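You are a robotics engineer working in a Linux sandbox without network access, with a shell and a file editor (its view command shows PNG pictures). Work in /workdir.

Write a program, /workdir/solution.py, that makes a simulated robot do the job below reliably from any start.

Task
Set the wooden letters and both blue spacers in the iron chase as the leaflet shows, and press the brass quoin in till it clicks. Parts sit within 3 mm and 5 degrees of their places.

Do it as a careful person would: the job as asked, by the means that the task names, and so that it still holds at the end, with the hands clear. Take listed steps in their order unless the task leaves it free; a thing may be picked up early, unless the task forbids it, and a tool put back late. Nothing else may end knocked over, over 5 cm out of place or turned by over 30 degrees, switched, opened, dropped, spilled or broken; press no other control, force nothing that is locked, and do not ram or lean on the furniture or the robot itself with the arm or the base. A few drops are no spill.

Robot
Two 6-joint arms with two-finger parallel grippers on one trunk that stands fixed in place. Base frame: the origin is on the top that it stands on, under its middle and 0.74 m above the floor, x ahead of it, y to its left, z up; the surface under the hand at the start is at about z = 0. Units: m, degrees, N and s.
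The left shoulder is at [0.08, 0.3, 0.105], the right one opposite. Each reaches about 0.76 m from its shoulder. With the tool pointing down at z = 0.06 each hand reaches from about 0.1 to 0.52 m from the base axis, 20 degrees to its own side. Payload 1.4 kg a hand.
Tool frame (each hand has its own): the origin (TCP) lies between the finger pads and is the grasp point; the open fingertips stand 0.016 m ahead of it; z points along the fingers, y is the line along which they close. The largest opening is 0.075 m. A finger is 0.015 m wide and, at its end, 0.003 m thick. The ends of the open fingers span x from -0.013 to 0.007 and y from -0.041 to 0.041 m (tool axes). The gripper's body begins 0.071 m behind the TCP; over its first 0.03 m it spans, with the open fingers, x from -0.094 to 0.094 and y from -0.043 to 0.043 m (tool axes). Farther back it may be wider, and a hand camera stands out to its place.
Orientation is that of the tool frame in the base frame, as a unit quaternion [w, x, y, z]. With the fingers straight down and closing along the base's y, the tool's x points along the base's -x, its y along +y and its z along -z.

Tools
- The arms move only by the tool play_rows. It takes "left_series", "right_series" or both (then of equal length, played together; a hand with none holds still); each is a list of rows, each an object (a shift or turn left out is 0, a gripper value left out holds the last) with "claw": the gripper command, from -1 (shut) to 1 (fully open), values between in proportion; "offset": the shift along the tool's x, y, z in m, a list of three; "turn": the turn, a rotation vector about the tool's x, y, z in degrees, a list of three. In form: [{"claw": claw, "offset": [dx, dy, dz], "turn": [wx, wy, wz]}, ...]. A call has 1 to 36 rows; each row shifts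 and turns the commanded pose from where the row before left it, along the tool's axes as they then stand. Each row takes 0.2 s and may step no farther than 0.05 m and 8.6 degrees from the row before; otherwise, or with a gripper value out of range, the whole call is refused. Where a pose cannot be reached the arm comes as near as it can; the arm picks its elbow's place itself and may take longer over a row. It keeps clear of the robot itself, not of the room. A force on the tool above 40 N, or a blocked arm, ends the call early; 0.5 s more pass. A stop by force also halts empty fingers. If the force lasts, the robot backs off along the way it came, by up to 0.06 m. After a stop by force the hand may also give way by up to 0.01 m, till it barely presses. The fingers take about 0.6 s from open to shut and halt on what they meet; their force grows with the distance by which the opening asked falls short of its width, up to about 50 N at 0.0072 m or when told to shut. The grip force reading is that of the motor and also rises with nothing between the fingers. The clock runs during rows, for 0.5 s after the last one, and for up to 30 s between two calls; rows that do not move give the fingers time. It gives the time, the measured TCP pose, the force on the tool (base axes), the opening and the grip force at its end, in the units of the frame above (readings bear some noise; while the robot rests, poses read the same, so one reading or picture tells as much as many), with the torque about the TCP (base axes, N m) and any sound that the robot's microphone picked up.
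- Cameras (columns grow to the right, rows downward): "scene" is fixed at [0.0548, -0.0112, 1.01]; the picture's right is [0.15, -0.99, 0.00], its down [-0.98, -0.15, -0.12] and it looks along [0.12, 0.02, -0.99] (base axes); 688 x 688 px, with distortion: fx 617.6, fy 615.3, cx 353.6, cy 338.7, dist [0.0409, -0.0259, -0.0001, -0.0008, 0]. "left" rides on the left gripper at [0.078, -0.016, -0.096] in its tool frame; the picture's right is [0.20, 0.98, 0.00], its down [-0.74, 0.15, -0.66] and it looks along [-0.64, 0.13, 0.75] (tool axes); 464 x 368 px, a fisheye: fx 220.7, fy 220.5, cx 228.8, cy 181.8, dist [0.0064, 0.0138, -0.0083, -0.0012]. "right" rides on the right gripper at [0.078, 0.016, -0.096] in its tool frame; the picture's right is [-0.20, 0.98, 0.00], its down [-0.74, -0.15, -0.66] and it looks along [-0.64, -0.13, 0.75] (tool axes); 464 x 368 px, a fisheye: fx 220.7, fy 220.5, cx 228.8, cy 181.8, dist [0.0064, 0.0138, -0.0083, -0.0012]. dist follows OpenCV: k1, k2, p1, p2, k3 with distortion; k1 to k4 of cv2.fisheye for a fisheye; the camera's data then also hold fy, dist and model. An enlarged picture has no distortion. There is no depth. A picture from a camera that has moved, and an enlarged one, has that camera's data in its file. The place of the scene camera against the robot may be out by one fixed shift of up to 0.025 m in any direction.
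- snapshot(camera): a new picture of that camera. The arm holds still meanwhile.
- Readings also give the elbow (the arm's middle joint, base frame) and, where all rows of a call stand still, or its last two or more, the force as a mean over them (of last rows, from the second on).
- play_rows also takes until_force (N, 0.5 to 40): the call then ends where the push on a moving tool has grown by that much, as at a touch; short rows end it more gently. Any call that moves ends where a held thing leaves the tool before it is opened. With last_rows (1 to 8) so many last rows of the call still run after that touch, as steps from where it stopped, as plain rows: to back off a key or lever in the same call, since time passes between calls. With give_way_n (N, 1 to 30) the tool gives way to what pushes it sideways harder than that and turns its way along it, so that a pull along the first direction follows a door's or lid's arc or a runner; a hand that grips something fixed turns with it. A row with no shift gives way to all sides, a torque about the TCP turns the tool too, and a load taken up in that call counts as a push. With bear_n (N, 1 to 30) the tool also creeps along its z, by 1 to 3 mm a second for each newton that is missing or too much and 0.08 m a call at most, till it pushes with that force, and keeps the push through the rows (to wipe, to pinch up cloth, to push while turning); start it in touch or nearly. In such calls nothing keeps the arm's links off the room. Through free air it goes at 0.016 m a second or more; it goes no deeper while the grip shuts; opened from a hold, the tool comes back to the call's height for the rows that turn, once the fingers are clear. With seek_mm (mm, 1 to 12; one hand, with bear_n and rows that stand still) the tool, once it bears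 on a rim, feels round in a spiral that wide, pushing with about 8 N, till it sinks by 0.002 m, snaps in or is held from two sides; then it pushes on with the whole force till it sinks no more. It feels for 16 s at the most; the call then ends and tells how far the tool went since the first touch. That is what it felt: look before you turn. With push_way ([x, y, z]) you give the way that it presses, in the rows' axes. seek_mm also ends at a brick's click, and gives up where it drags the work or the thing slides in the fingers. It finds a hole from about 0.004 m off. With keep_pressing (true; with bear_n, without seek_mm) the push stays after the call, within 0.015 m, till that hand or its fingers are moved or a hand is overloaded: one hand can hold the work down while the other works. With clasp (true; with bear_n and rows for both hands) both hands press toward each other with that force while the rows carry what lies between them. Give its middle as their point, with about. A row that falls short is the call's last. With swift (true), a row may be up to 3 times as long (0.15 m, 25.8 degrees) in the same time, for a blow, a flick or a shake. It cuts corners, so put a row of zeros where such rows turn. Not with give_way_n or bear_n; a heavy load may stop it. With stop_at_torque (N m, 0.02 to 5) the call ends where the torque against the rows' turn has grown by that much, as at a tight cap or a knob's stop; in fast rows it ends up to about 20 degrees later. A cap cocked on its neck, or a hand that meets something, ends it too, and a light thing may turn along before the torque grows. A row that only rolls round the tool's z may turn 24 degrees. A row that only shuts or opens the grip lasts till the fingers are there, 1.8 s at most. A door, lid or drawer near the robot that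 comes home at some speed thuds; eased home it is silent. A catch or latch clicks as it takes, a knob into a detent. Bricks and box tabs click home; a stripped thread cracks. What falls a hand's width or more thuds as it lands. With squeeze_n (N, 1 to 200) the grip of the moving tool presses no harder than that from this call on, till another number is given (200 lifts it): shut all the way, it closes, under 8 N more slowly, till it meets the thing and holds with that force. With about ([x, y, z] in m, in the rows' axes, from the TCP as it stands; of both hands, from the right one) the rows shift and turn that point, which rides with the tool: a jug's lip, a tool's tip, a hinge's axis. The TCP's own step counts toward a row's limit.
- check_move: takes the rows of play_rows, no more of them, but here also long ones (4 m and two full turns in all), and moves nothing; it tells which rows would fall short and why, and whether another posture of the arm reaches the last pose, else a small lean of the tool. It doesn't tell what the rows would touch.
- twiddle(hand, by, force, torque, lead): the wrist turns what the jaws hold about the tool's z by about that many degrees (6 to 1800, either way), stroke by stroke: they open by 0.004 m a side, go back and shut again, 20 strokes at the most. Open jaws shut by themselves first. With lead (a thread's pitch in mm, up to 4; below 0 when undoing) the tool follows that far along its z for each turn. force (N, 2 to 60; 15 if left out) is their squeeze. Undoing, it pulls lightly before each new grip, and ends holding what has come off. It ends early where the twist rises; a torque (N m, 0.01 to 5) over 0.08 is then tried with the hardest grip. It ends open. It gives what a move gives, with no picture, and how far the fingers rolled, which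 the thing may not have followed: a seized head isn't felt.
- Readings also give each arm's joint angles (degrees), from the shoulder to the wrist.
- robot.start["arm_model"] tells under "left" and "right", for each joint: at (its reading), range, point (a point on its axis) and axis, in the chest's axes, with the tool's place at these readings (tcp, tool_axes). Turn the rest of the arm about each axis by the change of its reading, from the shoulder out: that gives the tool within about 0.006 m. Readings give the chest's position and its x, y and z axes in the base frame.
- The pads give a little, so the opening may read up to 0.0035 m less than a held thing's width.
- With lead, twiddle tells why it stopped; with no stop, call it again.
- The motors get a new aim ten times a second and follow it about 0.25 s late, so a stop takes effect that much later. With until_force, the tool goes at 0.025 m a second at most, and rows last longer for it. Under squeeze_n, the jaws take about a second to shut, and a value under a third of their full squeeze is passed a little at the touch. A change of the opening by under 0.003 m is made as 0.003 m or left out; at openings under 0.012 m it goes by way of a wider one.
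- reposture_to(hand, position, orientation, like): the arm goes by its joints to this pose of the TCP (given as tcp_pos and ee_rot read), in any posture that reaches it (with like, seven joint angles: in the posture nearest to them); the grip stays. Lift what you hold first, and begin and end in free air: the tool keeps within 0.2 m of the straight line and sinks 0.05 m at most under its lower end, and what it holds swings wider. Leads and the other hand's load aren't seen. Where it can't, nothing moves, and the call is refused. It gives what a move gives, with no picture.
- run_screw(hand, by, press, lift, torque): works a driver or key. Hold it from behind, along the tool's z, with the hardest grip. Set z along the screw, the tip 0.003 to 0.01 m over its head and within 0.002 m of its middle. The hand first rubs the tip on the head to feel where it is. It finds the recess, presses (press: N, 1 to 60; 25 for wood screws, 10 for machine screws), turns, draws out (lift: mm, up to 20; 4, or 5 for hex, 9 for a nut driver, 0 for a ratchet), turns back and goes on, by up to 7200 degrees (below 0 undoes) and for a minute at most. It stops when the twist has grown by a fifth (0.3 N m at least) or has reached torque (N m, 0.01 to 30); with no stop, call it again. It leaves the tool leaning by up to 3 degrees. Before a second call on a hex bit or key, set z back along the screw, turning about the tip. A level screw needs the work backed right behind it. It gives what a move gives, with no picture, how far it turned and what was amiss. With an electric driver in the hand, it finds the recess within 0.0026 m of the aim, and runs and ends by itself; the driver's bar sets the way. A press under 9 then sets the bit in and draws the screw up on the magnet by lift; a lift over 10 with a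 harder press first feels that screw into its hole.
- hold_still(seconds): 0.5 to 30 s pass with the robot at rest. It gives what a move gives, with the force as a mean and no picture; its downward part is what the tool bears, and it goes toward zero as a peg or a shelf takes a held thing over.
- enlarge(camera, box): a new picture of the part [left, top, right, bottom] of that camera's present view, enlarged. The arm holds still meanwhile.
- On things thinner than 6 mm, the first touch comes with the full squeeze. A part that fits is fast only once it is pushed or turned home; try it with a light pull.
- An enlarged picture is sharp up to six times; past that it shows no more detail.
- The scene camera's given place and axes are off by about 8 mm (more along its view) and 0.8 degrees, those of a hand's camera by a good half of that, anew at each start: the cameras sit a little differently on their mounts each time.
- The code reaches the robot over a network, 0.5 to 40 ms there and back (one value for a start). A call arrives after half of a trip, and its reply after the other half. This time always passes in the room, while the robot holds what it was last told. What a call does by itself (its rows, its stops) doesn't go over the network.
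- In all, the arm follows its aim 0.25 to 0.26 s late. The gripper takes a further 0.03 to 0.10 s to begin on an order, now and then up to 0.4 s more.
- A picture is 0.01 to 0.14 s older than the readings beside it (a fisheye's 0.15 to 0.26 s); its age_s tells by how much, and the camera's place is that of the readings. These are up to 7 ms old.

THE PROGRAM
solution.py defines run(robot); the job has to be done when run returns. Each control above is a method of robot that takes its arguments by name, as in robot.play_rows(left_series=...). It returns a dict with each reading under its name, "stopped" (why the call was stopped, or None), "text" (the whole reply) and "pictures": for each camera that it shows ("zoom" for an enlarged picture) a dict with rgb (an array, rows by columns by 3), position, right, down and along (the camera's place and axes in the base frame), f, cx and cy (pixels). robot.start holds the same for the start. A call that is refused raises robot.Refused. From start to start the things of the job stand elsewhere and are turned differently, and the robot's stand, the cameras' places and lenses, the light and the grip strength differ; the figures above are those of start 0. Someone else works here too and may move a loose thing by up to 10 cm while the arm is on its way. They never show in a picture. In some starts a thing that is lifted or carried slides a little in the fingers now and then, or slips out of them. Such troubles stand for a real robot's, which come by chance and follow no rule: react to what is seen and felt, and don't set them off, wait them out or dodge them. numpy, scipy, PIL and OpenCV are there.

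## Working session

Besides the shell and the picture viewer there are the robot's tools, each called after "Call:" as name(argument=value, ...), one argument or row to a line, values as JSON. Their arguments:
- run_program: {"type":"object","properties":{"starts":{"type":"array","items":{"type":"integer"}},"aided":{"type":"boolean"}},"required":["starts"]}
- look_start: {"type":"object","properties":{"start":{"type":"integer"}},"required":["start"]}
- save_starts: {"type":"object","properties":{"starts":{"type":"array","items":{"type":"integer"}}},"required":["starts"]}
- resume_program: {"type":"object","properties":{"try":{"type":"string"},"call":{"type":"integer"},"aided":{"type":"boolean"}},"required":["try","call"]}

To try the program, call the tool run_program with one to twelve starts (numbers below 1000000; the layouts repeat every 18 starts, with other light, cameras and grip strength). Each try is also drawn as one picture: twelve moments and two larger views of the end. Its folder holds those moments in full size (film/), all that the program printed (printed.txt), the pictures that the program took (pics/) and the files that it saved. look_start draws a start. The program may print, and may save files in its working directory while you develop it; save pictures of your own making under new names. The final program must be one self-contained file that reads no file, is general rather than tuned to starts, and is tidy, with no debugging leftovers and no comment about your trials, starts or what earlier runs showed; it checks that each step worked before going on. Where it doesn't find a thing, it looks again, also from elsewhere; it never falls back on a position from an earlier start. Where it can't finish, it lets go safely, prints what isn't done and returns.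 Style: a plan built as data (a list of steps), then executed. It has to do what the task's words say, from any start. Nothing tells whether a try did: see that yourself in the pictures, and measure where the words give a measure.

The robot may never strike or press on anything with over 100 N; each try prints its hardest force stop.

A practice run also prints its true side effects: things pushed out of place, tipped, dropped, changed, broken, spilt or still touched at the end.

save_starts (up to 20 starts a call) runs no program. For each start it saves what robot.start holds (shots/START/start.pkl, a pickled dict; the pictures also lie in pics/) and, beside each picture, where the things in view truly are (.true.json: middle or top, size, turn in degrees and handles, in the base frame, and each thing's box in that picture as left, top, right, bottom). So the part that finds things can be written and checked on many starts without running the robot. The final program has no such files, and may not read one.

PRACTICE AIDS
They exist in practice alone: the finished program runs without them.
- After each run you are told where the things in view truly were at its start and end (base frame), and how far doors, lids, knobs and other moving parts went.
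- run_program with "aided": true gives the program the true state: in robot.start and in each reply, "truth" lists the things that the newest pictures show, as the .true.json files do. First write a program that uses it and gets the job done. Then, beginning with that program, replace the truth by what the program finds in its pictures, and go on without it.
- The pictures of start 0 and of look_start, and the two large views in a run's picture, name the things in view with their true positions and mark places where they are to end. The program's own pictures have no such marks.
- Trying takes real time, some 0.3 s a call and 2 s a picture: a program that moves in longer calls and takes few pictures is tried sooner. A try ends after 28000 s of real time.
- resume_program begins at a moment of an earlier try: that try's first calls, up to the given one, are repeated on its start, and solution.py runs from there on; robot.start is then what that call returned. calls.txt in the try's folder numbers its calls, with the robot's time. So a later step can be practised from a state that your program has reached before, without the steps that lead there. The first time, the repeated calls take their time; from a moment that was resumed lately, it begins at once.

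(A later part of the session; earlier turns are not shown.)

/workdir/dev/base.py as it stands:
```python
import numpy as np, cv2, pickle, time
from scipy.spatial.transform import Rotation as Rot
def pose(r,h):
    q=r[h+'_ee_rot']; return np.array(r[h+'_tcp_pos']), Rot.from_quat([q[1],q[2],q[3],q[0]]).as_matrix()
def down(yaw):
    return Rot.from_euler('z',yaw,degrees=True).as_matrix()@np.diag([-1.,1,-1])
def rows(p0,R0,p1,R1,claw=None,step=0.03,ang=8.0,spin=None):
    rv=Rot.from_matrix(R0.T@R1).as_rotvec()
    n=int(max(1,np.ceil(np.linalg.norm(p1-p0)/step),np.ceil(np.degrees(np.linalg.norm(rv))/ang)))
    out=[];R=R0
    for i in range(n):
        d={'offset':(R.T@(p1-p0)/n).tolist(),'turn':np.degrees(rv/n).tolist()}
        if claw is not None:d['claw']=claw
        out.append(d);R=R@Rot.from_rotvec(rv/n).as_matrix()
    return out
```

View /workdir/pics/a.png

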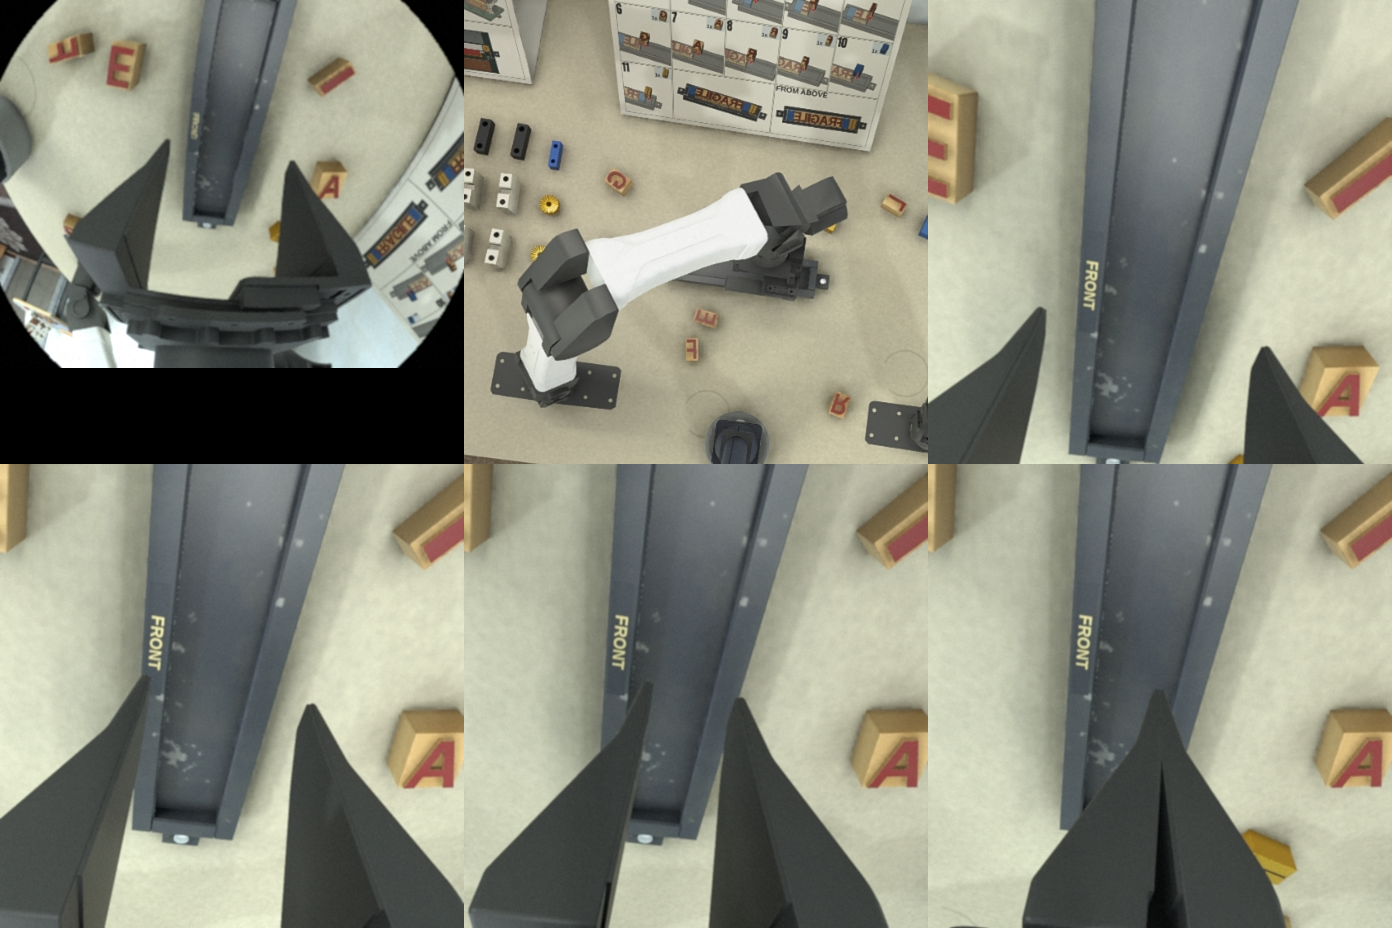

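```bash
cd /workdir; cat >> dev/base.py <<'E'
def T_of(p,R):
    T=np.eye(4);T[:3,:3]=R;T[:3,3]=p;return T
class Kin:
    def __init__(s,start,h):
        m=start['arm_model'][h]; use=[0,1,3,4,5,6]; c=np.array(start['chest position'])
        s.at=np.radians(np.array(m['at'])[use]); s.lim=np.radians(np.array(m['range'])[use])
        s.pt=np.array(m['point'])[use]+c; s.ax=np.array(m['axis'])[use]; s.ax/=np.linalg.norm(s.ax,axis=1)[:,None]
        s.T0=T_of(np.array(m['tcp'])+c,Rot.from_matrix(np.array(m['tool_axes']).T).as_matrix())
    def fk(s,q,jac=False):
        T=np.eye(4);J=np.zeros((6,6));P=[];A=[]
        for i in range(6):
            P.append(T[:3,:3]@s.pt[i]+T[:3,3]);A.append(T[:3,:3]@s.ax[i])
            R=cv2.Rodrigues(s.ax[i]*(q[i]-s.at[i]))[0]
            T=T@T_of(s.pt[i]-R@s.pt[i],R)
        T=T@s.T0
        if not jac: return T
        P=np.array(P);A=np.array(A)
        return T,np.vstack([np.cross(A,T[:3,3]-P).T,A.T])
    def ik(s,G,q):
        q=np.array(q,float)
        for _ in range(60):
            T,J=s.fk(q,True)
            e=np.r_[G[:3,3]-T[:3,3],cv2.Rodrigues(G[:3,:3]@T[:3,:3].T)[0].ravel()]
            if np.abs(e).max()<1e-6:break
            d=np.linalg.solve(J.T@J+1e-5*np.eye(6),J.T@e); q+=d*min(1,0.4/np.abs(d).max())
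        return q,np.abs(e).max()
def joints(r,h): return np.radians(np.array(r[h+'_joint angles'])[[0,1,3,4,5,6]])
def cam_axes(c): return np.array([c['right'],c['down'],c['along']])
def project(c,P):
    X=(np.atleast_2d(P)-c['position'])@cam_axes(c).T
    x,y=X[:,0]/X[:,2],X[:,1]/X[:,2]
    m=c.get('model')
    if m=='fisheye':
        r=np.hypot(X[:,0],X[:,1]);th=np.arctan2(r,X[:,2]);k=c['dist'];t2=th*th
        d=th*(1+t2*(k[0]+t2*(k[1]+t2*(k[2]+t2*k[3]))))/np.maximum(r,1e-9);x,y=X[:,0]*d,X[:,1]*d
    elif m:
        k1,k2,p1,p2,k3=c['dist'];r2=x*x+y*y;g=1+r2*(k1+r2*(k2+r2*k3))
        x,y=x*g+2*p1*x*y+p2*(r2+2*x*x),y*g+p1*(r2+2*y*y)+2*p2*x*y
    return np.c_[c['f']*x+c['cx'],c.get('fy',c['f'])*y+c['cy']]
E
python3 - <<'E'
import sys; sys.path.insert(0,'dev')
from base import *
np.set_printoptions(precision=2,suppress=True,linewidth=150)
log=pickle.load(open('runs/004_start0/log.pkl','rb'))
K=Kin(log[0][1],'left')
for t,r in log:
    if 'left_tcp_pos' in r and t in('start','over','still','claw'):
        T=K.fk(joints(r,'left'));p,R=pose(r,'left')
        print(t,(T[:3,3]-p)*1000,Rot.from_matrix(T[:3,:3]@R.T).as_rotvec(degrees=True))
# reach map
for z in (0.025,0.06,0.10):
  print('z',z)
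  for x in (0.06,0.1,0.15,0.2,0.25,0.3,0.35,0.4,0.45,0.5):
    s=''
    for y in np.arange(0.44,-0.3,-0.02):
        q0=K.at.copy();q0[0]=-np.arctan2(y-0.3,x-0.06)
        q,e=K.ik(T_of([x,y,z],down(-np.degrees(q0[0]))),q0)
        s+='#' if e<1e-4 and (q>K.lim[:,0]).all() and (q<K.lim[:,1]).all() else '.'
    print(x,'\t',s)
for r in (0.1,0.15,0.2,0.3,0.4,0.45,0.48,0.5):
    q,e=K.ik(T_of([0.06+r,0.3,0.025],down(0)),K.at);print(r,np.degrees(q),e)
E
cat dev/base.py > solution.py; cat >> solution.py <<'E'
def run(robot):
    log=[('start',robot.start)]
    r=robot.start
    K={h:Kin(r,h) for h in('left','right')}
    cmd={'left':T_of([0.4,0.295,0.12],down(0)),'right':T_of([0.4,-0.295,0.12],down(0))}
    cmd={h:T_of(*pose(r,h)) for h in cmd}
    def go(h,p,yaw,**k):
        G=T_of(p,down(yaw)); C=cmd[h]
        r=robot.play_rows(**{h+'_series':rows(C[:3,3],C[:3,:3],G[:3,3],G[:3,:3],**k)}); cmd[h]=G
        r=robot.hold_still(seconds=0.6)
        r['cmd']=G;r['hand']=h
        log.append(('move',r)); return r
    for h,s in(('left',1),('right',-1)):
        go(h,[0.33,0.36*s,0.2],20*s); go(h,[0.14,0.56*s,0.2],70*s)
        log.append(('park',robot.snapshot(camera=h)))
    r=robot.snapshot(camera='scene');log.append(('scene',r));c=r['pictures']['scene']
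    things=[t for t in r['truth'] if any(w in t['name'] for w in('letter','spacer','quoin'))]
    def zoom(cam,uv,half,tag):
        W,H=(688,688) if cam=='scene' else (464,368)
        u=int(np.clip(uv[0],half,W-half));v=int(np.clip(uv[1],half,H-half))
        log.append((tag,robot.enlarge(camera=cam,box=[u-half,v-half,u+half,v+half])))
    for t in things:
        b=t['box'];zoom('scene',[(b[0]+b[2])/2,(b[1]+b[3])/2],50,('block',t))
    g=cv2.cvtColor(c['rgb'],cv2.COLOR_RGB2GRAY)
    n,lab,st,cen=cv2.connectedComponentsWithStats((g<125).astype(np.uint8))
    uv=project(c,[0.26,0,0])[0]; i=min((i for i in range(1,n) if st[i,4]>2000),key=lambda i:np.linalg.norm(cen[i]-uv))
    zoom('scene',cen[i],int(st[i,2]*0.6),'chase')
    for k in(-0.3,0,0.3): zoom('scene',cen[i]+[k*st[i,2],0],55,'chasepart')
    for h,s in(('left',1),('right',-1)):
        go(h,[0.33,0.36*s,0.2],20*s)
        for p,yaw in [([0.28,0.16,0.1],-60),([0.27,0.08,0.07],-90),([0.27,0.0,0.06],-90),([0.27,-0.07,0.06],-90),([0.27,0.0,0.06],-90),([0.33,0.0,0.06],-30),([0.33,0.03,0.06],10),([0.33,0.05,0.08],50),([0.33,0.05,0.08],-50),([0.22,0.03,0.08],-130),([0.25,0.12,0.1],-130),([0.38,0.1,0.08],-20),([0.3,0.22,0.08],-90)]:
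            go(h,[p[0],p[1]*s,p[2]],yaw*s)
            log.append(('snap',robot.snapshot(camera=h)))
            zoom(h,[228,120],120,'hzoom')
        go(h,[0.33,0.36*s,0.2],20*s); go(h,[0.14,0.56*s,0.2],70*s)
    pickle.dump(log,open('log.pkl','wb'))
E
```

```text
start [ 0.21 -0.11 -0.13] [-0.01 -0.02 -0.02]
over [0.21 0.32 0.11] [-0.03 -0.04  0.02]
still [ 0.35 -0.26  0.3 ] [ 0.05 -0.15 -0.14]
claw [ 0.17 -0.15  0.26] [-0.01 -0.07 -0.04]
claw [-0.11 -0.2  -0.4 ] [-0.    0.07  0.02]
claw [-0.1  -0.2  -0.03] [-0.09  0.01  0.02]
z 0.025
0.06 	 ###############################......
0.1 	 ###############################......
0.15 	 ##############################.......
0.2 	 ##############################.......
0.25 	 #############################........
0.3 	 ###########################..........
0.35 	 ##########################...........
0.4 	 #######################..............
0.45 	 ####################.................
0.5 	 ###############......................
z 0.06
0.06 	 #######.######################.......
0.1 	 ##############################.......
0.15 	 #############################........
0.2 	 #############################........
0.25 	 ############################.........
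0.3 	 ##########################...........
0.35 	 ########################.............
0.4 	 ######################...............
0.45 	 ##################...................
0.5 	 ....#######..........................
z 0.1
0.06 	 ######...###################.........
0.1 	 ############################.........
0.15 	 ############################.........
0.2 	 ###########################..........
0.25 	 ##########################...........
0.3 	 ########################.............
0.35 	 ######################...............
0.4 	 ###################..................
0.45 	 .#############.......................
0.5 	 .....................................
0.1 [  0.05 -26.1  147.6   58.49  90.     0.04] 2.190580716820989e-09
0.15 [  0.04 -12.84 139.26  53.57  90.     0.03] 2.2075658384634878e-08
0.2 [  0.03  -1.27 129.31  51.95  90.     0.02] 3.4949272204043424e-07
0.3 [  0.02  19.45 104.9   55.65  90.     0.01] 2.2815387357155714e-09
0.4 [ 0.01 41.4  70.96 67.63 90.    0.01] 1.7645258032494837e-09
0.45 [ 0.01 57.39 42.27 80.34 90.    0.01] 6.718329226274022e-09
0.48 [ 0.01 62.12 34.68 83.17 90.    0.01] 0.012096852399583136
0.5 [ 0.01 63.64 32.85 83.48 90.    0.01] 0.030574855783189303
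```

Call:
run_program(
  starts=[0,3],
  aided=true,
)

```text
start 0: the program crashed; ended at 12 s after 11 calls; force stops 0; side effects: none; picture: runs/005_start0/film.png
truly, at the start (base frame, m): blue spacer middle [0.284, 0.251, 0.01], turned 19.0 degrees; letter e block middle [0.191, 0.077, 0.012], turned 171.0 degrees; letter l block middle [0.418, -0.203, 0.012], turned -24.0 degrees; letter i block middle [0.352, 0.095, 0.012], turned 142.0 degrees; letter g block middle [0.395, 0.251, 0.012], turned -27.0 degrees; letter a block middle [0.395, -0.008, 0.012], turned 11.0 degrees; letter r block middle [0.081, -0.152, 0.012], turned 77.0 degrees; letter f block middle [0.137, 0.092, 0.012], turned -81.0 degrees; blue spacer middle [0.39, -0.265, 0.01], turned 73.0 degrees; spring quoin middle [0.379, -0.104, 0.01], turned -112.0 degrees; paper fence middle [0.427, 0.36, 0.008], turned -90.0 degrees; thumb nut middle [0.342, 0.355, 0.008], turned -90.0 degrees; bearing block middle [0.348, 0.42, 0.018], turned -88.0 degrees; bearing cap middle [0.442, 0.42, 0.008], turned -93.0 degrees; thumb nut middle [0.257, 0.355, 0.008], turned -90.0 degrees; bearing block middle [0.256, 0.42, 0.018], turned -92.0 degrees
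truly, at the end (base frame, m): blue spacer middle [0.284, 0.251, 0.01], turned 19.0 degrees; letter e block middle [0.191, 0.077, 0.012], turned 171.0 degrees; letter l block middle [0.418, -0.203, 0.012], turned -24.0 degrees; letter i block middle [0.352, 0.095, 0.012], turned 142.0 degrees; letter g block middle [0.395, 0.251, 0.012], turned -27.0 degrees; letter a block middle [0.395, -0.008, 0.012], turned 11.0 degrees; letter r block middle [0.081, -0.152, 0.012], turned 77.0 degrees; letter f block middle [0.137, 0.092, 0.012], turned -81.0 degrees; blue spacer middle [0.39, -0.265, 0.01], turned 73.0 degrees; spring quoin middle [0.379, -0.104, 0.01], turned -112.0 degrees; bearing block middle [0.256, 0.48, 0.018], turned -92.0 degrees; bearing block middle [0.256, 0.42, 0.018], turned -92.0 degrees; bearing block middle [0.348, 0.48, 0.018], turned -88.0 degrees; bearing block middle [0.348, 0.42, 0.018], turned -88.0 degrees; thumb nut middle [0.257, 0.355, 0.008], turned -90.0 degrees; thumb nut middle [0.342, 0.355, 0.008], turned -90.0 degrees
Traceback (most recent call last):
  File "solution.py", line 77, in run
    b=t['box'];zoom('scene',[(b[0]+b[2])/2,(b[1]+b[3])/2],50,('block',t))
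      ~^^^^^^^
KeyError: 'box'

start 3: the program crashed; ended at 12 s after 11 calls; force stops 0; side effects: none; picture: runs/005_start3/film.png
truly, at the start (base frame, m): blue spacer middle [0.374, -0.016, 0.01], turned -39.0 degrees; letter e block middle [0.335, -0.129, 0.012], turned 128.0 degrees; letter l block middle [0.189, 0.058, 0.012], turned -175.0 degrees; letter i block middle [0.295, -0.221, 0.012], turned 140.0 degrees; letter g block middle [0.423, 0.251, 0.012], turned 158.0 degrees; letter a block middle [0.391, 0.113, 0.012], turned 110.0 degrees; letter r block middle [0.202, -0.234, 0.012], turned 135.0 degrees; letter f block middle [0.332, 0.175, 0.012], turned -27.0 degrees; blue spacer middle [0.332, -0.295, 0.01], turned 170.0 degrees; spring quoin middle [0.206, -0.104, 0.01], turned 74.0 degrees; paper fence middle [0.427, 0.36, 0.008], turned -90.0 degrees; thumb nut middle [0.342, 0.355, 0.008], turned -90.0 degrees; bearing block middle [0.348, 0.42, 0.018], turned -88.0 degrees; bearing cap middle [0.442, 0.42, 0.008], turned -93.0 degrees; thumb nut middle [0.257, 0.355, 0.008], turned -90.0 degrees; bearing block middle [0.256, 0.42, 0.018], turned -92.0 degrees
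truly, at the end (base frame, m): blue spacer middle [0.374, -0.016, 0.01], turned -39.0 degrees; letter e block middle [0.335, -0.129, 0.012], turned 128.0 degrees; letter l block middle [0.189, 0.058, 0.012], turned -175.0 degrees; letter i block middle [0.295, -0.221, 0.012], turned 140.0 degrees; letter g block middle [0.423, 0.251, 0.012], turned 158.0 degrees; letter a block middle [0.391, 0.113, 0.012], turned 110.0 degrees; letter r block middle [0.202, -0.234, 0.012], turned 135.0 degrees; letter f block middle [0.332, 0.175, 0.012], turned -27.0 degrees; blue spacer middle [0.332, -0.295, 0.01], turned 170.0 degrees; spring quoin middle [0.206, -0.104, 0.01], turned 74.0 degrees; bearing block middle [0.256, 0.48, 0.018], turned -92.0 degrees; bearing block middle [0.256, 0.42, 0.018], turned -92.0 degrees; bearing block middle [0.348, 0.48, 0.018], turned -88.0 degrees; bearing block middle [0.348, 0.42, 0.018], turned -88.0 degrees; thumb nut middle [0.257, 0.355, 0.008], turned -90.0 degrees; thumb nut middle [0.342, 0.355, 0.008], turned -90.0 degrees
Traceback (most recent call last):
  File "solution.py", line 77, in run
    b=t['box'];zoom('scene',[(b[0]+b[2])/2,(b[1]+b[3])/2],50,('block',t))
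      ~^^^^^^^
KeyError: 'box'
```

```bash
cd /workdir; sed -i "s/b=t\['box'\];zoom('scene',\[(b\[0\]+b\[2\])\/2,(b\[1\]+b\[3\])\/2\],50/zoom('scene',project(c,t['centre'])[0],52/" solution.py; grep -n "('block',t)" solution.py
```

```text
77:        zoom('scene',project(c,t['centre'])[0],52,('block',t))
```

Call:
run_program(
  starts=[0,3],
  aided=true,
)

```text
start 0: the program ran to its end; ended at 115 s after 141 calls; force stops 0; side effects: none; picture: runs/006_start0/film.png
truly, at the start (base frame, m): blue spacer middle [0.284, 0.251, 0.01], turned 19.0 degrees; letter e block middle [0.191, 0.077, 0.012], turned 171.0 degrees; letter l block middle [0.418, -0.203, 0.012], turned -24.0 degrees; letter i block middle [0.352, 0.095, 0.012], turned 142.0 degrees; letter g block middle [0.395, 0.251, 0.012], turned -27.0 degrees; letter a block middle [0.395, -0.008, 0.012], turned 11.0 degrees; letter r block middle [0.081, -0.152, 0.012], turned 77.0 degrees; letter f block middle [0.137, 0.092, 0.012], turned -81.0 degrees; blue spacer middle [0.39, -0.265, 0.01], turned 73.0 degrees; spring quoin middle [0.379, -0.104, 0.01], turned -112.0 degrees; paper fence middle [0.427, 0.36, 0.008], turned -90.0 degrees; thumb nut middle [0.342, 0.355, 0.008], turned -90.0 degrees; bearing block middle [0.348, 0.42, 0.018], turned -88.0 degrees; bearing cap middle [0.442, 0.42, 0.008], turned -93.0 degrees; thumb nut middle [0.257, 0.355, 0.008], turned -90.0 degrees; bearing block middle [0.256, 0.42, 0.018], turned -92.0 degrees
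truly, at the end (base frame, m): blue spacer middle [0.284, 0.251, 0.01], turned 19.0 degrees; letter e block middle [0.189, 0.076, 0.012], turned 170.0 degrees; letter l block middle [0.418, -0.203, 0.012], turned -24.0 degrees; letter i block middle [0.352, 0.095, 0.012], turned 142.0 degrees; letter g block middle [0.395, 0.251, 0.012], turned -27.0 degrees; letter a block middle [0.395, -0.008, 0.012], turned 11.0 degrees; letter r block middle [0.081, -0.152, 0.012], turned 77.0 degrees; letter f block middle [0.137, 0.092, 0.012], turned -81.0 degrees; blue spacer middle [0.39, -0.265, 0.01], turned 73.0 degrees; spring quoin middle [0.379, -0.104, 0.01], turned -112.0 degrees; bearing block middle [0.256, 0.48, 0.018], turned -92.0 degrees; bearing block middle [0.256, 0.42, 0.018], turned -92.0 degrees; bearing block middle [0.348, 0.48, 0.018], turned -88.0 degrees; bearing block middle [0.348, 0.42, 0.018], turned -88.0 degrees; thumb nut middle [0.257, 0.355, 0.008], turned -90.0 degrees; thumb nut middle [0.342, 0.355, 0.008], turned -90.0 degrees

start 3: the program ran to its end; ended at 116 s after 141 calls; force stops 1, the hardest at 40 N; side effects: none; picture: runs/006_start3/film.png
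truly, at the start (base frame, m): blue spacer middle [0.374, -0.016, 0.01], turned -39.0 degrees; letter e block middle [0.335, -0.129, 0.012], turned 128.0 degrees; letter l block middle [0.189, 0.058, 0.012], turned -175.0 degrees; letter i block middle [0.295, -0.221, 0.012], turned 140.0 degrees; letter g block middle [0.423, 0.251, 0.012], turned 158.0 degrees; letter a block middle [0.391, 0.113, 0.012], turned 110.0 degrees; letter r block middle [0.202, -0.234, 0.012], turned 135.0 degrees; letter f block middle [0.332, 0.175, 0.012], turned -27.0 degrees; blue spacer middle [0.332, -0.295, 0.01], turned 170.0 degrees; spring quoin middle [0.206, -0.104, 0.01], turned 74.0 degrees; paper fence middle [0.427, 0.36, 0.008], turned -90.0 degrees; thumb nut middle [0.342, 0.355, 0.008], turned -90.0 degrees; bearing block middle [0.348, 0.42, 0.018], turned -88.0 degrees; bearing cap middle [0.442, 0.42, 0.008], turned -93.0 degrees; thumb nut middle [0.257, 0.355, 0.008], turned -90.0 degrees; bearing block middle [0.256, 0.42, 0.018], turned -92.0 degrees
truly, at the end (base frame, m): blue spacer middle [0.374, -0.016, 0.01], turned -39.0 degrees; letter e block middle [0.335, -0.129, 0.012], turned 128.0 degrees; letter l block middle [0.189, 0.058, 0.012], turned -175.0 degrees; letter i block middle [0.295, -0.221, 0.012], turned 140.0 degrees; letter g block middle [0.423, 0.251, 0.012], turned 158.0 degrees; letter a block middle [0.393, 0.119, 0.012], turned 108.0 degrees; letter r block middle [0.202, -0.234, 0.012], turned 135.0 degrees; letter f block middle [0.332, 0.175, 0.012], turned -27.0 degrees; blue spacer middle [0.332, -0.295, 0.01], turned 170.0 degrees; spring quoin middle [0.206, -0.104, 0.01], turned 74.0 degrees; bearing block middle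 [0.256, 0.42, 0.018], turned -92.0 degrees; thumb nut middle [0.257, 0.355, 0.008], turned -90.0 degrees; bearing block middle [0.348, 0.42, 0.018], turned -88.0 degrees; thumb nut middle [0.342, 0.355, 0.008], turned -90.0 degrees; bearing cap middle [0.442, 0.42, 0.008], turned -93.0 degrees; paper fence middle [0.427, 0.36, 0.008], turned -90.0 degrees
```

```bash
cd /workdir; python3 - <<'E'
import sys; sys.path.insert(0,'dev')
from base import *
np.set_printoptions(precision=2,suppress=True,linewidth=170)
for run in('006_start0','006_start3'):
    log=pickle.load(open(f'runs/{run}/log.pkl','rb'))
    K={h:Kin(log[0][1],h) for h in('left','right')}
    for t,r in log:
        if t=='move':
            h=r['hand'];q=joints(r,h);qc,e=K[h].ik(r['cmd'],q);p,R=pose(r,h)
            print(h[0],r['cmd'][:3,3]*1000,(p-r['cmd'][:3,3])*1000,np.degrees(q),np.degrees(q-qc),r[h+'_mean force'])
    ims=[r['pictures']['zoom']['rgb'] for t,r in log if t=='hzoom']
    ims=[cv2.resize(i,(280,280),interpolation=cv2.INTER_AREA) for i in ims]+[np.zeros((280,280,3),np.uint8)]*2
    cv2.imwrite(f'pics/h_{run}.png',np.vstack([np.hstack(ims[i*7:i*7+7]) for i in range(4)])[...,::-1])
E
```

```text
l [330. 360. 200.] [ 28.5 -25.5 -38. ] [-7.5 17.6 75.9 87.3 89.6  4.2] [ 6.03  4.36  3.47 -7.02 -0.4  -2.26] [1.92, 0.0, -0.07]
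l [140. 560. 200.] [ 51.7  -5.  -30.6] [-62.7  13.7  79.   87.   90.1   0.2] [ 9.79  1.5   5.27 -7.07  0.1   2.69] [-1.17, -3.29, -2.15]
r [ 330. -360.  200.] [ 32.1  26.5 -34.6] [-7.1 17.4 75.2 87.1 89.6  4.1] [ 6.47  4.14  2.78 -7.23 -0.4  -2.33] [2.8, 0.18, 1.06]
r [ 140. -560.  200.] [ 54.5   5.  -34. ] [-62.   13.9  79.5  86.4  90.5   0.6] [10.5   1.65  5.83 -7.68  0.5   3.1 ] [-1.2, 2.74, -2.04]
l [330. 360. 200.] [ 23.4 -25.4 -32.4] [-7.8 15.3 77.3 86.9 89.3  4.4] [ 5.73  2.06  4.87 -7.42 -0.7  -2.06] [-3.07, -0.38, -1.88]
l [280. 160. 100.] [  1.  -18.4 -23.5] [ 39.5   8.2 106.7  63.9  89.4 -27.2] [ 3.13  1.72  3.26 -6.17 -0.6  -3.57] [0.53, 0.02, 0.99]
l [270.  80.  70.] [-16.6 -10.4 -30.6] [ 55.3  16.4 105.5  58.5  89.5 -41.6] [ 3.79  1.    5.87 -6.47 -0.5  -3.11] [-1.67, 2.66, -0.61]
l [270.   0.  60.] [-20.8  -7.7 -26.1] [ 62.7  30.   87.5  62.6  90.6 -34.9] [ 4.09 -0.26  6.54 -6.17  0.6  -3.5 ] [-1.34, 3.38, -0.42]
l [270. -70.  60.] [-26.2 -12.5 -24.6] [ 67.6  44.4  63.3  71.   90.7 -30.1] [ 4.49 -2.41  9.68 -8.56  0.7  -3.21] [-1.73, 5.11, -0.84]
l [270.   0.  60.] [-20.6 -19.9 -34.2] [ 63.1  32.6  85.3  62.   89.9 -34.3] [ 4.49  2.34  4.34 -6.77 -0.1  -2.9 ] [1.0, -4.51, 0.87]
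l [330.   0.  60.] [-63.5 -50.  -22.8] [54.1 41.6 68.6 69.4 80.9 15.3] [ 7.83  0.51  5.09 -6.   -9.1  -0.97] [-10.51, -1.73, -1.83]
l [330.  30.  60.] [-39.2 -52.  -24.3] [46.5 34.9 80.6 63.7 82.4 48.3] [ 6.55  3.33  1.66 -5.78 -7.6  -1.65] [-1.36, -7.55, 2.71]
l [330.  50.  80.] [-16.  -26.5 -34.6] [40.5 25.7 91.3 63.3 89.3 82.4] [ 4.53  3.9   2.54 -6.13 -0.7  -3.56] [2.65, -2.61, 0.17]
l [330.  50.  80.] [-14.1 -21.6 -27.1] [47.6 32.7 78.7 67.7 89.5 -9. ] [ 4.02  0.76  4.89 -6.54 -0.5  -2.57] [-1.18, 1.72, -0.29]
l [220.  30.  80.] [-15.9  -8.2 -34.1] [ 69.9  15.6 105.1  60.3  89.7 -66.8] [ 3.34  1.94  5.58 -6.51 -0.3  -3.36] [1.52, -2.93, 0.44]
l [250. 120. 100.] [ -2.4 -19.6 -30.4] [ 55.7   2.1 115.2  62.2  89.8 -81.4] [ 2.8   2.63  4.37 -7.49 -0.2  -4.3 ] [1.04, -2.48, 0.57]
l [380. 100.  80.] [ -9.8 -28.7 -26.5] [35.5 35.7 73.7 69.7 89.9  7.5] [ 4.73  1.52  3.42 -5.83 -0.1  -3.27] [-4.11, 2.55, -1.06]
l [300. 220.  80.] [  7.3 -22.1 -31.8] [ 31.2   5.5 116.7  58.4  90.1 -65.9] [ 3.85  4.89  2.4  -6.69  0.1  -3.24] [1.85, -1.87, 0.6]
l [330. 360. 200.] [ 23.5 -24.9 -30.1] [-7.3 15.4 76.7 87.4 90.4  4.6] [ 6.23  2.16  4.27 -6.92  0.4  -1.86] [-3.3, -0.54, -2.07]
l [140. 560. 200.] [ 50.   -4.2 -32.1] [-62.9  13.8  79.3  86.9  90.4   0.1] [ 9.59  1.6   5.57 -7.17  0.4   2.59] [-1.39, -3.08, -2.09]
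r [ 330. -360.  200.] [ 25.6  26.  -30.6] [-7.5 15.7 76.4 87.2 89.4  4.3] [ 6.07  2.44  3.98 -7.13 -0.6  -2.13] [-3.19, 0.35, -2.02]
r [ 280. -160.  100.] [ -0.7  19.6 -26.4] [ 39.8   8.3 107.3  63.3  89.2 -27.3] [ 3.47  1.84  3.84 -6.78 -0.8  -3.63] [-0.06, -0.37, 1.11]
r [270. -80.  70.] [-14.2  10.  -29.7] [ 54.8  16.3 105.4  58.4  89.3 -42.1] [ 3.31  0.94  5.73 -6.57 -0.7  -3.59] [-0.9, -2.22, -0.55]
r [270.  -0.  60.] [-21.8   7.6 -28.2] [ 62.8  30.   88.   62.2  90.6 -35.4] [ 4.21 -0.23  6.98 -6.56  0.6  -3.99] [-1.32, -2.8, -0.53]
r [270.  70.  60.] [-27.7  12.2 -25.4] [ 67.7  44.2  63.9  70.7  90.5 -30.5] [ 4.6  -2.56 10.17 -8.82  0.5  -3.6 ] [-1.88, -4.77, -0.9]
r [270.  -0.  60.] [-23.5  23.6 -31.1] [ 63.7  31.7  85.7  61.3  89.6 -34.2] [ 5.11  1.47  4.68 -7.46 -0.4  -2.79] [-0.11, 4.83, 2.76]
r [330.  -0.  60.] [-62.2  47.5 -22.7] [54.1 41.5 68.8 69.6 81.5 14.9] [ 7.85  0.44  5.22 -5.77 -8.5  -1.35] [-10.15, 2.15, -1.31]
r [330. -30.  60.] [-38.1  47.9 -25.2] [46.2 34.7 81.  63.7 83.1 47.9] [ 6.27  3.15  2.02 -5.78 -6.9  -2.03] [-1.57, 6.3, 2.71]
r [330. -50.  80.] [-16.7  26.1 -36.1] [40.6 26.1 91.  63.7 89.6 82. ] [ 4.66  4.32  2.21 -5.73 -0.4  -3.94] [2.42, 2.32, 0.07]
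r [330. -50.  80.] [-14.5  22.6 -26.9] [47.7 32.9 78.3 68.  89.5 -9. ] [ 4.15  0.99  4.43 -6.23 -0.5  -2.55] [-2.47, -3.0, -0.54]
r [220. -30.  80.] [-17.    9.3 -34.3] [ 70.   15.7 104.9  60.4  89.4 -67. ] [ 3.46  2.08  5.33 -6.42 -0.6  -3.55] [0.97, 2.78, 0.59]
r [ 250. -120.  100.] [ -4.5  18.4 -31.9] [ 55.9   1.7 115.8  62.   89.6 -81.5] [ 3.03  2.26  4.94 -7.71 -0.4  -4.37] [1.05, 2.15, 0.44]
r [ 380. -100.   80.] [ -8.6  31.3 -26.6] [35.7 36.3 72.7 70.  89.8  7.2] [ 4.96  2.14  2.38 -5.52 -0.2  -3.55] [-3.55, -2.4, -0.95]
r [ 300. -220.   80.] [  9.4  21.  -31.4] [ 30.7   5.9 116.1  58.8  90.1 -66.7] [ 3.4   5.32  1.78 -6.31  0.1  -4.  ] [1.94, 1.55, 0.35]
r [ 330. -360.  200.] [ 25.5  24.7 -30.4] [-7.2 15.8 76.2 87.4 90.4  4.3] [ 6.37  2.54  3.78 -6.93  0.4  -2.13] [-3.29, 0.71, -2.45]
r [ 140. -560.  200.] [ 52.9   3.3 -32.1] [-62.4  14.2  78.7  86.9  90.6   0.6] [10.1   1.95  5.03 -7.18  0.6   3.1 ] [-1.45, 2.63, -2.13]
l [330. 360. 200.] [ 26.8 -23.2 -33.1] [-8.  16.5 76.  87.3 89.4  4.5] [ 5.57  3.24  3.57 -7.02 -0.6  -1.93] [2.33, 0.07, 0.71]
l [140. 560. 200.] [ 45.4  -4.  -33.6] [-63.9  13.2  80.3  86.4  89.9  -0.3] [ 8.6   0.95  6.62 -7.67 -0.1   2.2 ] [-1.16, -3.13, -2.36]
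r [ 330. -360.  200.] [ 36.7  30.7 -35.3] [-6.3 18.3 74.1 87.2 89.4  4. ] [ 7.23  5.07  1.63 -7.11 -0.6  -2.47] [2.63, -0.27, 1.08]
r [ 140. -560.  200.] [ 61.4   3.  -35.2] [-61.3  14.9  78.5  86.3  89.8   0.1] [11.18  2.71  4.73 -7.75 -0.2   2.58] [-1.52, 3.17, -2.43]
l [330. 360. 200.] [ 18.9 -22.  -29.1] [-8.5 14.1 78.1 86.9 89.3  4.5] [ 5.07  0.84  5.67 -7.42 -0.7  -1.93] [-3.17, -0.33, -2.34]
l [280. 160. 100.] [  0.5 -17.3 -23.3] [ 39.3   7.8 107.   63.8  89.3 -26.7] [ 2.96  1.33  3.53 -6.27 -0.7  -3.04] [0.22, -0.03, 1.47]
l [270.  80.  70.] [-14.1  -9.7 -28.3] [ 54.8  16.5 104.9  59.   89.6 -41.2] [ 3.31  1.13  5.23 -5.96 -0.4  -2.69] [-1.85, 2.64, -0.73]
l [270.   0.  60.] [-17.7  -8.  -25.6] [ 62.2  30.1  87.2  62.5  90.5 -34.4] [ 3.61 -0.13  6.18 -6.25  0.5  -2.99] [-1.53, 4.23, 0.16]
l [270. -70.  60.] [-24.2 -10.5 -24.4] [ 67.2  44.5  63.1  71.4  90.7 -29.7] [ 4.1  -2.27  9.37 -8.11  0.7  -2.8 ] [-1.71, 5.24, -0.97]
l [270.   0.  60.] [-22.9 -34.7 -30.5] [ 64.4  35.3  80.2  64.5  90.1 -32.3] [ 5.81  5.07 -0.82 -4.25  0.1  -0.89] [-1.31, 4.1, -0.65]
l [330.   0.  60.] [-64.1 -70.8 -24.6] [56.1 46.3 60.9 72.4 82.4 18.1] [ 9.85  5.24 -2.68 -2.97 -7.6   1.85] [-10.76, -0.87, -0.43]
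l [330.  30.  60.] [-39.7 -71.  -26.5] [48.8 38.5 74.8 66.  84.1 51.6] [ 8.88  6.95 -4.19 -3.47 -5.91  1.67] [-0.83, -7.03, 3.89]
l [330.  50.  80.] [-20.8 -48.8 -39.2] [43.6 29.2 87.  65.1 89.8 86. ] [ 7.67  7.42 -1.8  -4.33 -0.21  0.07] [2.57, -3.04, 0.3]
l [330.  50.  80.] [-18.2 -45.  -30.3] [50.1 36.8 72.8 69.9 90.  -5.6] [ 6.55  4.89 -1.07 -4.33 -0.    0.84] [-1.35, 1.87, -0.23]
l [220.  30.  80.] [-19.1 -31.3 -39.1] [ 71.7  21.1  99.   61.7  89.9 -63.8] [ 5.15  7.47 -0.57 -5.11 -0.1  -0.35] [1.18, -3.07, 0.26]
l [250. 120. 100.] [ -7.  -41.  -35.6] [ 59.    6.5 111.6  62.1  90.  -77.1] [ 6.12  7.06  0.73 -7.6  -0.    0.02] [0.74, -2.53, 0.57]
l [380. 100.  80.] [-15.4 -52.2 -29.2] [38.4 38.6 69.6 71.2 90.2 11.2] [ 7.66  4.43 -0.72 -4.31  0.2   0.45] [-3.67, 2.62, -1.16]
l [300. 220.  80.] [ -0.2 -45.4 -33.1] [ 35.9   7.5 114.8  58.7  90.2 -60.4] [ 8.59  6.91  0.48 -6.4   0.2   2.28] [1.71, -2.25, 0.54]
l [330. 360. 200.] [ 14.6 -49.1 -29.3] [-3.3 12.6 79.9 86.7 90.6  9.5] [10.27 -0.66  7.47 -7.62  0.6   3.07] [-3.35, -0.51, -2.17]
l [140. 560. 200.] [ 36.2 -35.1 -28.4] [-62.4   6.   87.6  86.1  90.9   1.6] [10.1  -6.25 13.92 -7.97  0.9   4.1 ] [-1.13, -2.72, -1.87]
r [ 330. -360.  200.] [ 28.9  29.8 -33.3] [-6.7 15.8 76.8 86.3 89.5  4.5] [ 6.83  2.57  4.33 -8.01 -0.5  -1.97] [-3.38, 0.45, -2.11]
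r [ 280. -160.  100.] [  0.2  18.1 -32.6] [ 39.9   9.  108.   62.5  89.7 -28. ] [ 3.53  2.54  4.52 -7.57 -0.3  -4.37] [0.98, 0.42, 1.13]
r [270. -80.  70.] [-14.2  10.  -35.2] [ 55.2  17.1 105.8  57.7  89.9 -42.5] [ 3.69  1.72  6.13 -7.26 -0.1  -4.01] [-1.43, -2.85, -0.26]
r [270.  -0.  60.] [-21.4   1.3 -27.7] [ 63.   30.5  87.5  63.9  92.1 -34.8] [ 4.4   0.25  6.49 -4.85  2.1  -3.41] [-1.09, -5.01, 1.57]
r [270.  70.  60.] [-29.8  14.1 -30.5] [ 68.2  45.2  63.4  70.7  90.9 -30.6] [ 5.09 -1.6   9.73 -8.83  0.9  -3.71] [-1.73, -4.73, -0.56]
r [270.  -0.  60.] [-23.6  23.2 -36.3] [ 63.9  32.7  85.6  61.4  90.2 -34.8] [ 5.3   2.45  4.59 -7.35  0.2  -3.41] [0.27, 4.22, 2.66]
r [330.  -0.  60.] [-66.6  52.6 -24.6] [54.8 41.4 69.4 68.5 81.  14.8] [ 8.52  0.32  5.86 -6.88 -9.   -1.48] [-11.0, 1.88, 0.59]
r [330. -30.  60.] [-41.9  56.3 -25.3] [47.1 34.8 80.8 62.9 82.2 48.1] [ 7.14  3.22  1.85 -6.58 -7.8  -1.86] [-1.83, 7.99, 4.91]
r [330. -50.  80.] [-16.8  27.9 -42.6] [40.9 26.9 91.4 62.6 89.7 81.6] [ 4.93  5.09  2.64 -6.83 -0.29 -4.37] [2.36, 2.46, 0.26]
r [330. -50.  80.] [-15.2  24.9 -33.6] [48.2 33.3 79.2 66.6 89.9 -9.5] [ 4.62  1.38  5.34 -7.63 -0.1  -3.08] [-0.7, -1.18, -0.01]
r [220. -30.  80.] [-19.1   7.9 -41.4] [ 70.6  16.1 106.3  59.1  89.9 -67.1] [ 4.05  2.46  6.74 -7.7  -0.1  -3.66] [1.23, 2.72, 0.41]
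r [ 250. -120.  100.] [ -2.   18.6 -39.6] [ 55.8   2.5 116.9  60.3  90.1 -82.6] [ 2.91  3.05  6.03 -9.38  0.1  -5.49] [1.03, 2.63, 0.3]
r [ 380. -100.   80.] [-10.   34.  -31.8] [36.3 36.7 73.3 69.1 90.1  6.9] [ 5.53  2.52  2.98 -6.41  0.1  -3.88] [-2.33, -1.32, -0.46]
r [ 300. -220.   80.] [  9.7  23.4 -37.2] [ 31.3   6.5 116.9  57.3  90.3 -67.1] [ 3.97  5.92  2.56 -7.79  0.3  -4.44] [1.45, 1.4, 0.12]
r [ 330. -360.  200.] [ 28.3  28.6 -33.8] [-6.4 15.9 76.9 86.3 90.4  4.5] [ 7.13  2.67  4.43 -8.01  0.4  -1.97] [-3.31, 0.83, -1.9]
r [ 140. -560.  200.] [ 59.1   3.9 -34.1] [-61.3  14.1  79.2  85.9  90.5   0.6] [11.18  1.91  5.43 -8.15  0.5   3.08] [-1.27, 2.79, -2.24]
```

View /workdir/pics/h_006_start3.png

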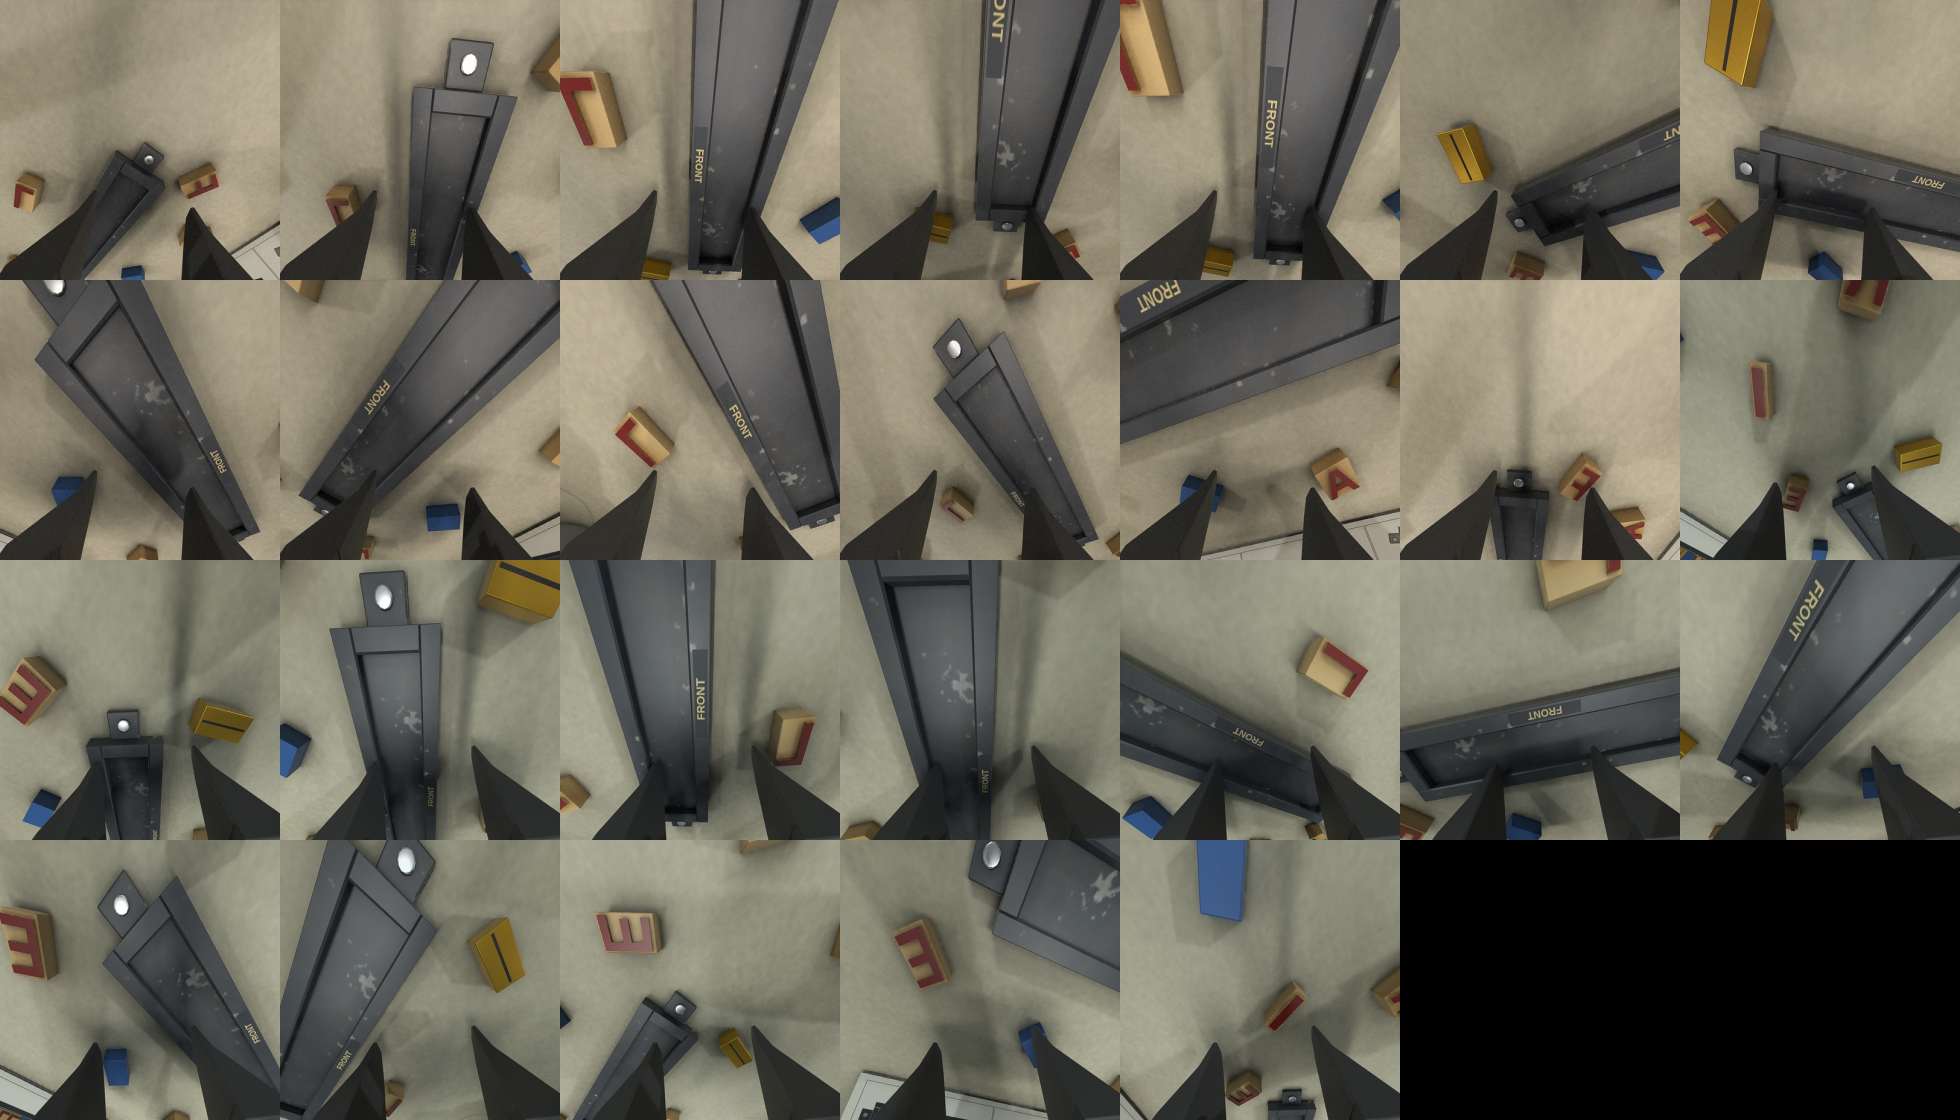

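```bash
cd /workdir; python3 - <<'E'
import sys; sys.path.insert(0,'dev')
from base import *
log=pickle.load(open('runs/006_start3/log.pkl','rb'))
ims=[r['pictures']['zoom']['rgb'] for t,r in log if t=='hzoom']
g=lambda i:cv2.resize((255*(i/255.)**0.7).astype(np.uint8),(696,696),interpolation=cv2.INTER_CUBIC)
cv2.imwrite('pics/a.png',np.vstack([np.hstack([g(ims[1]),g(ims[7])]),np.hstack([g(ims[22]),g(ims[24])])])[...,::-1])
out=[]
for run in('006_start0','006_start3'):
  log=pickle.load(open(f'runs/{run}/log.pkl','rb'))
  for t,r in log:
    if t[0]=='block' and 'spacer' not in t[1]['name']:
        c=r['pictures']['zoom'];u,v=project(c,t[1]['centre'])[0].astype(int)
        im=c['rgb'];hsv=cv2.cvtColor(cv2.GaussianBlur(im,(0,0),25),cv2.COLOR_RGB2HSV)[...,1].astype(float)
        yy,xx=np.mgrid[:688,:688];hsv*=np.hypot(xx-u,yy-v)<200
        v,u=np.unravel_index(hsv.argmax(),hsv.shape)
        out.append(cv2.resize(cv2.getRectSubPix(im,(260,260),(float(u),float(v))),(340,340),interpolation=cv2.INTER_CUBIC))
print(len(out))
out=(out+[out[0]*0]*4)[:16]
cv2.imwrite('pics/b.png',np.vstack([np.hstack(out[i*4:i*4+4]) for i in range(4)])[...,::-1])
E
```

```text
16
```

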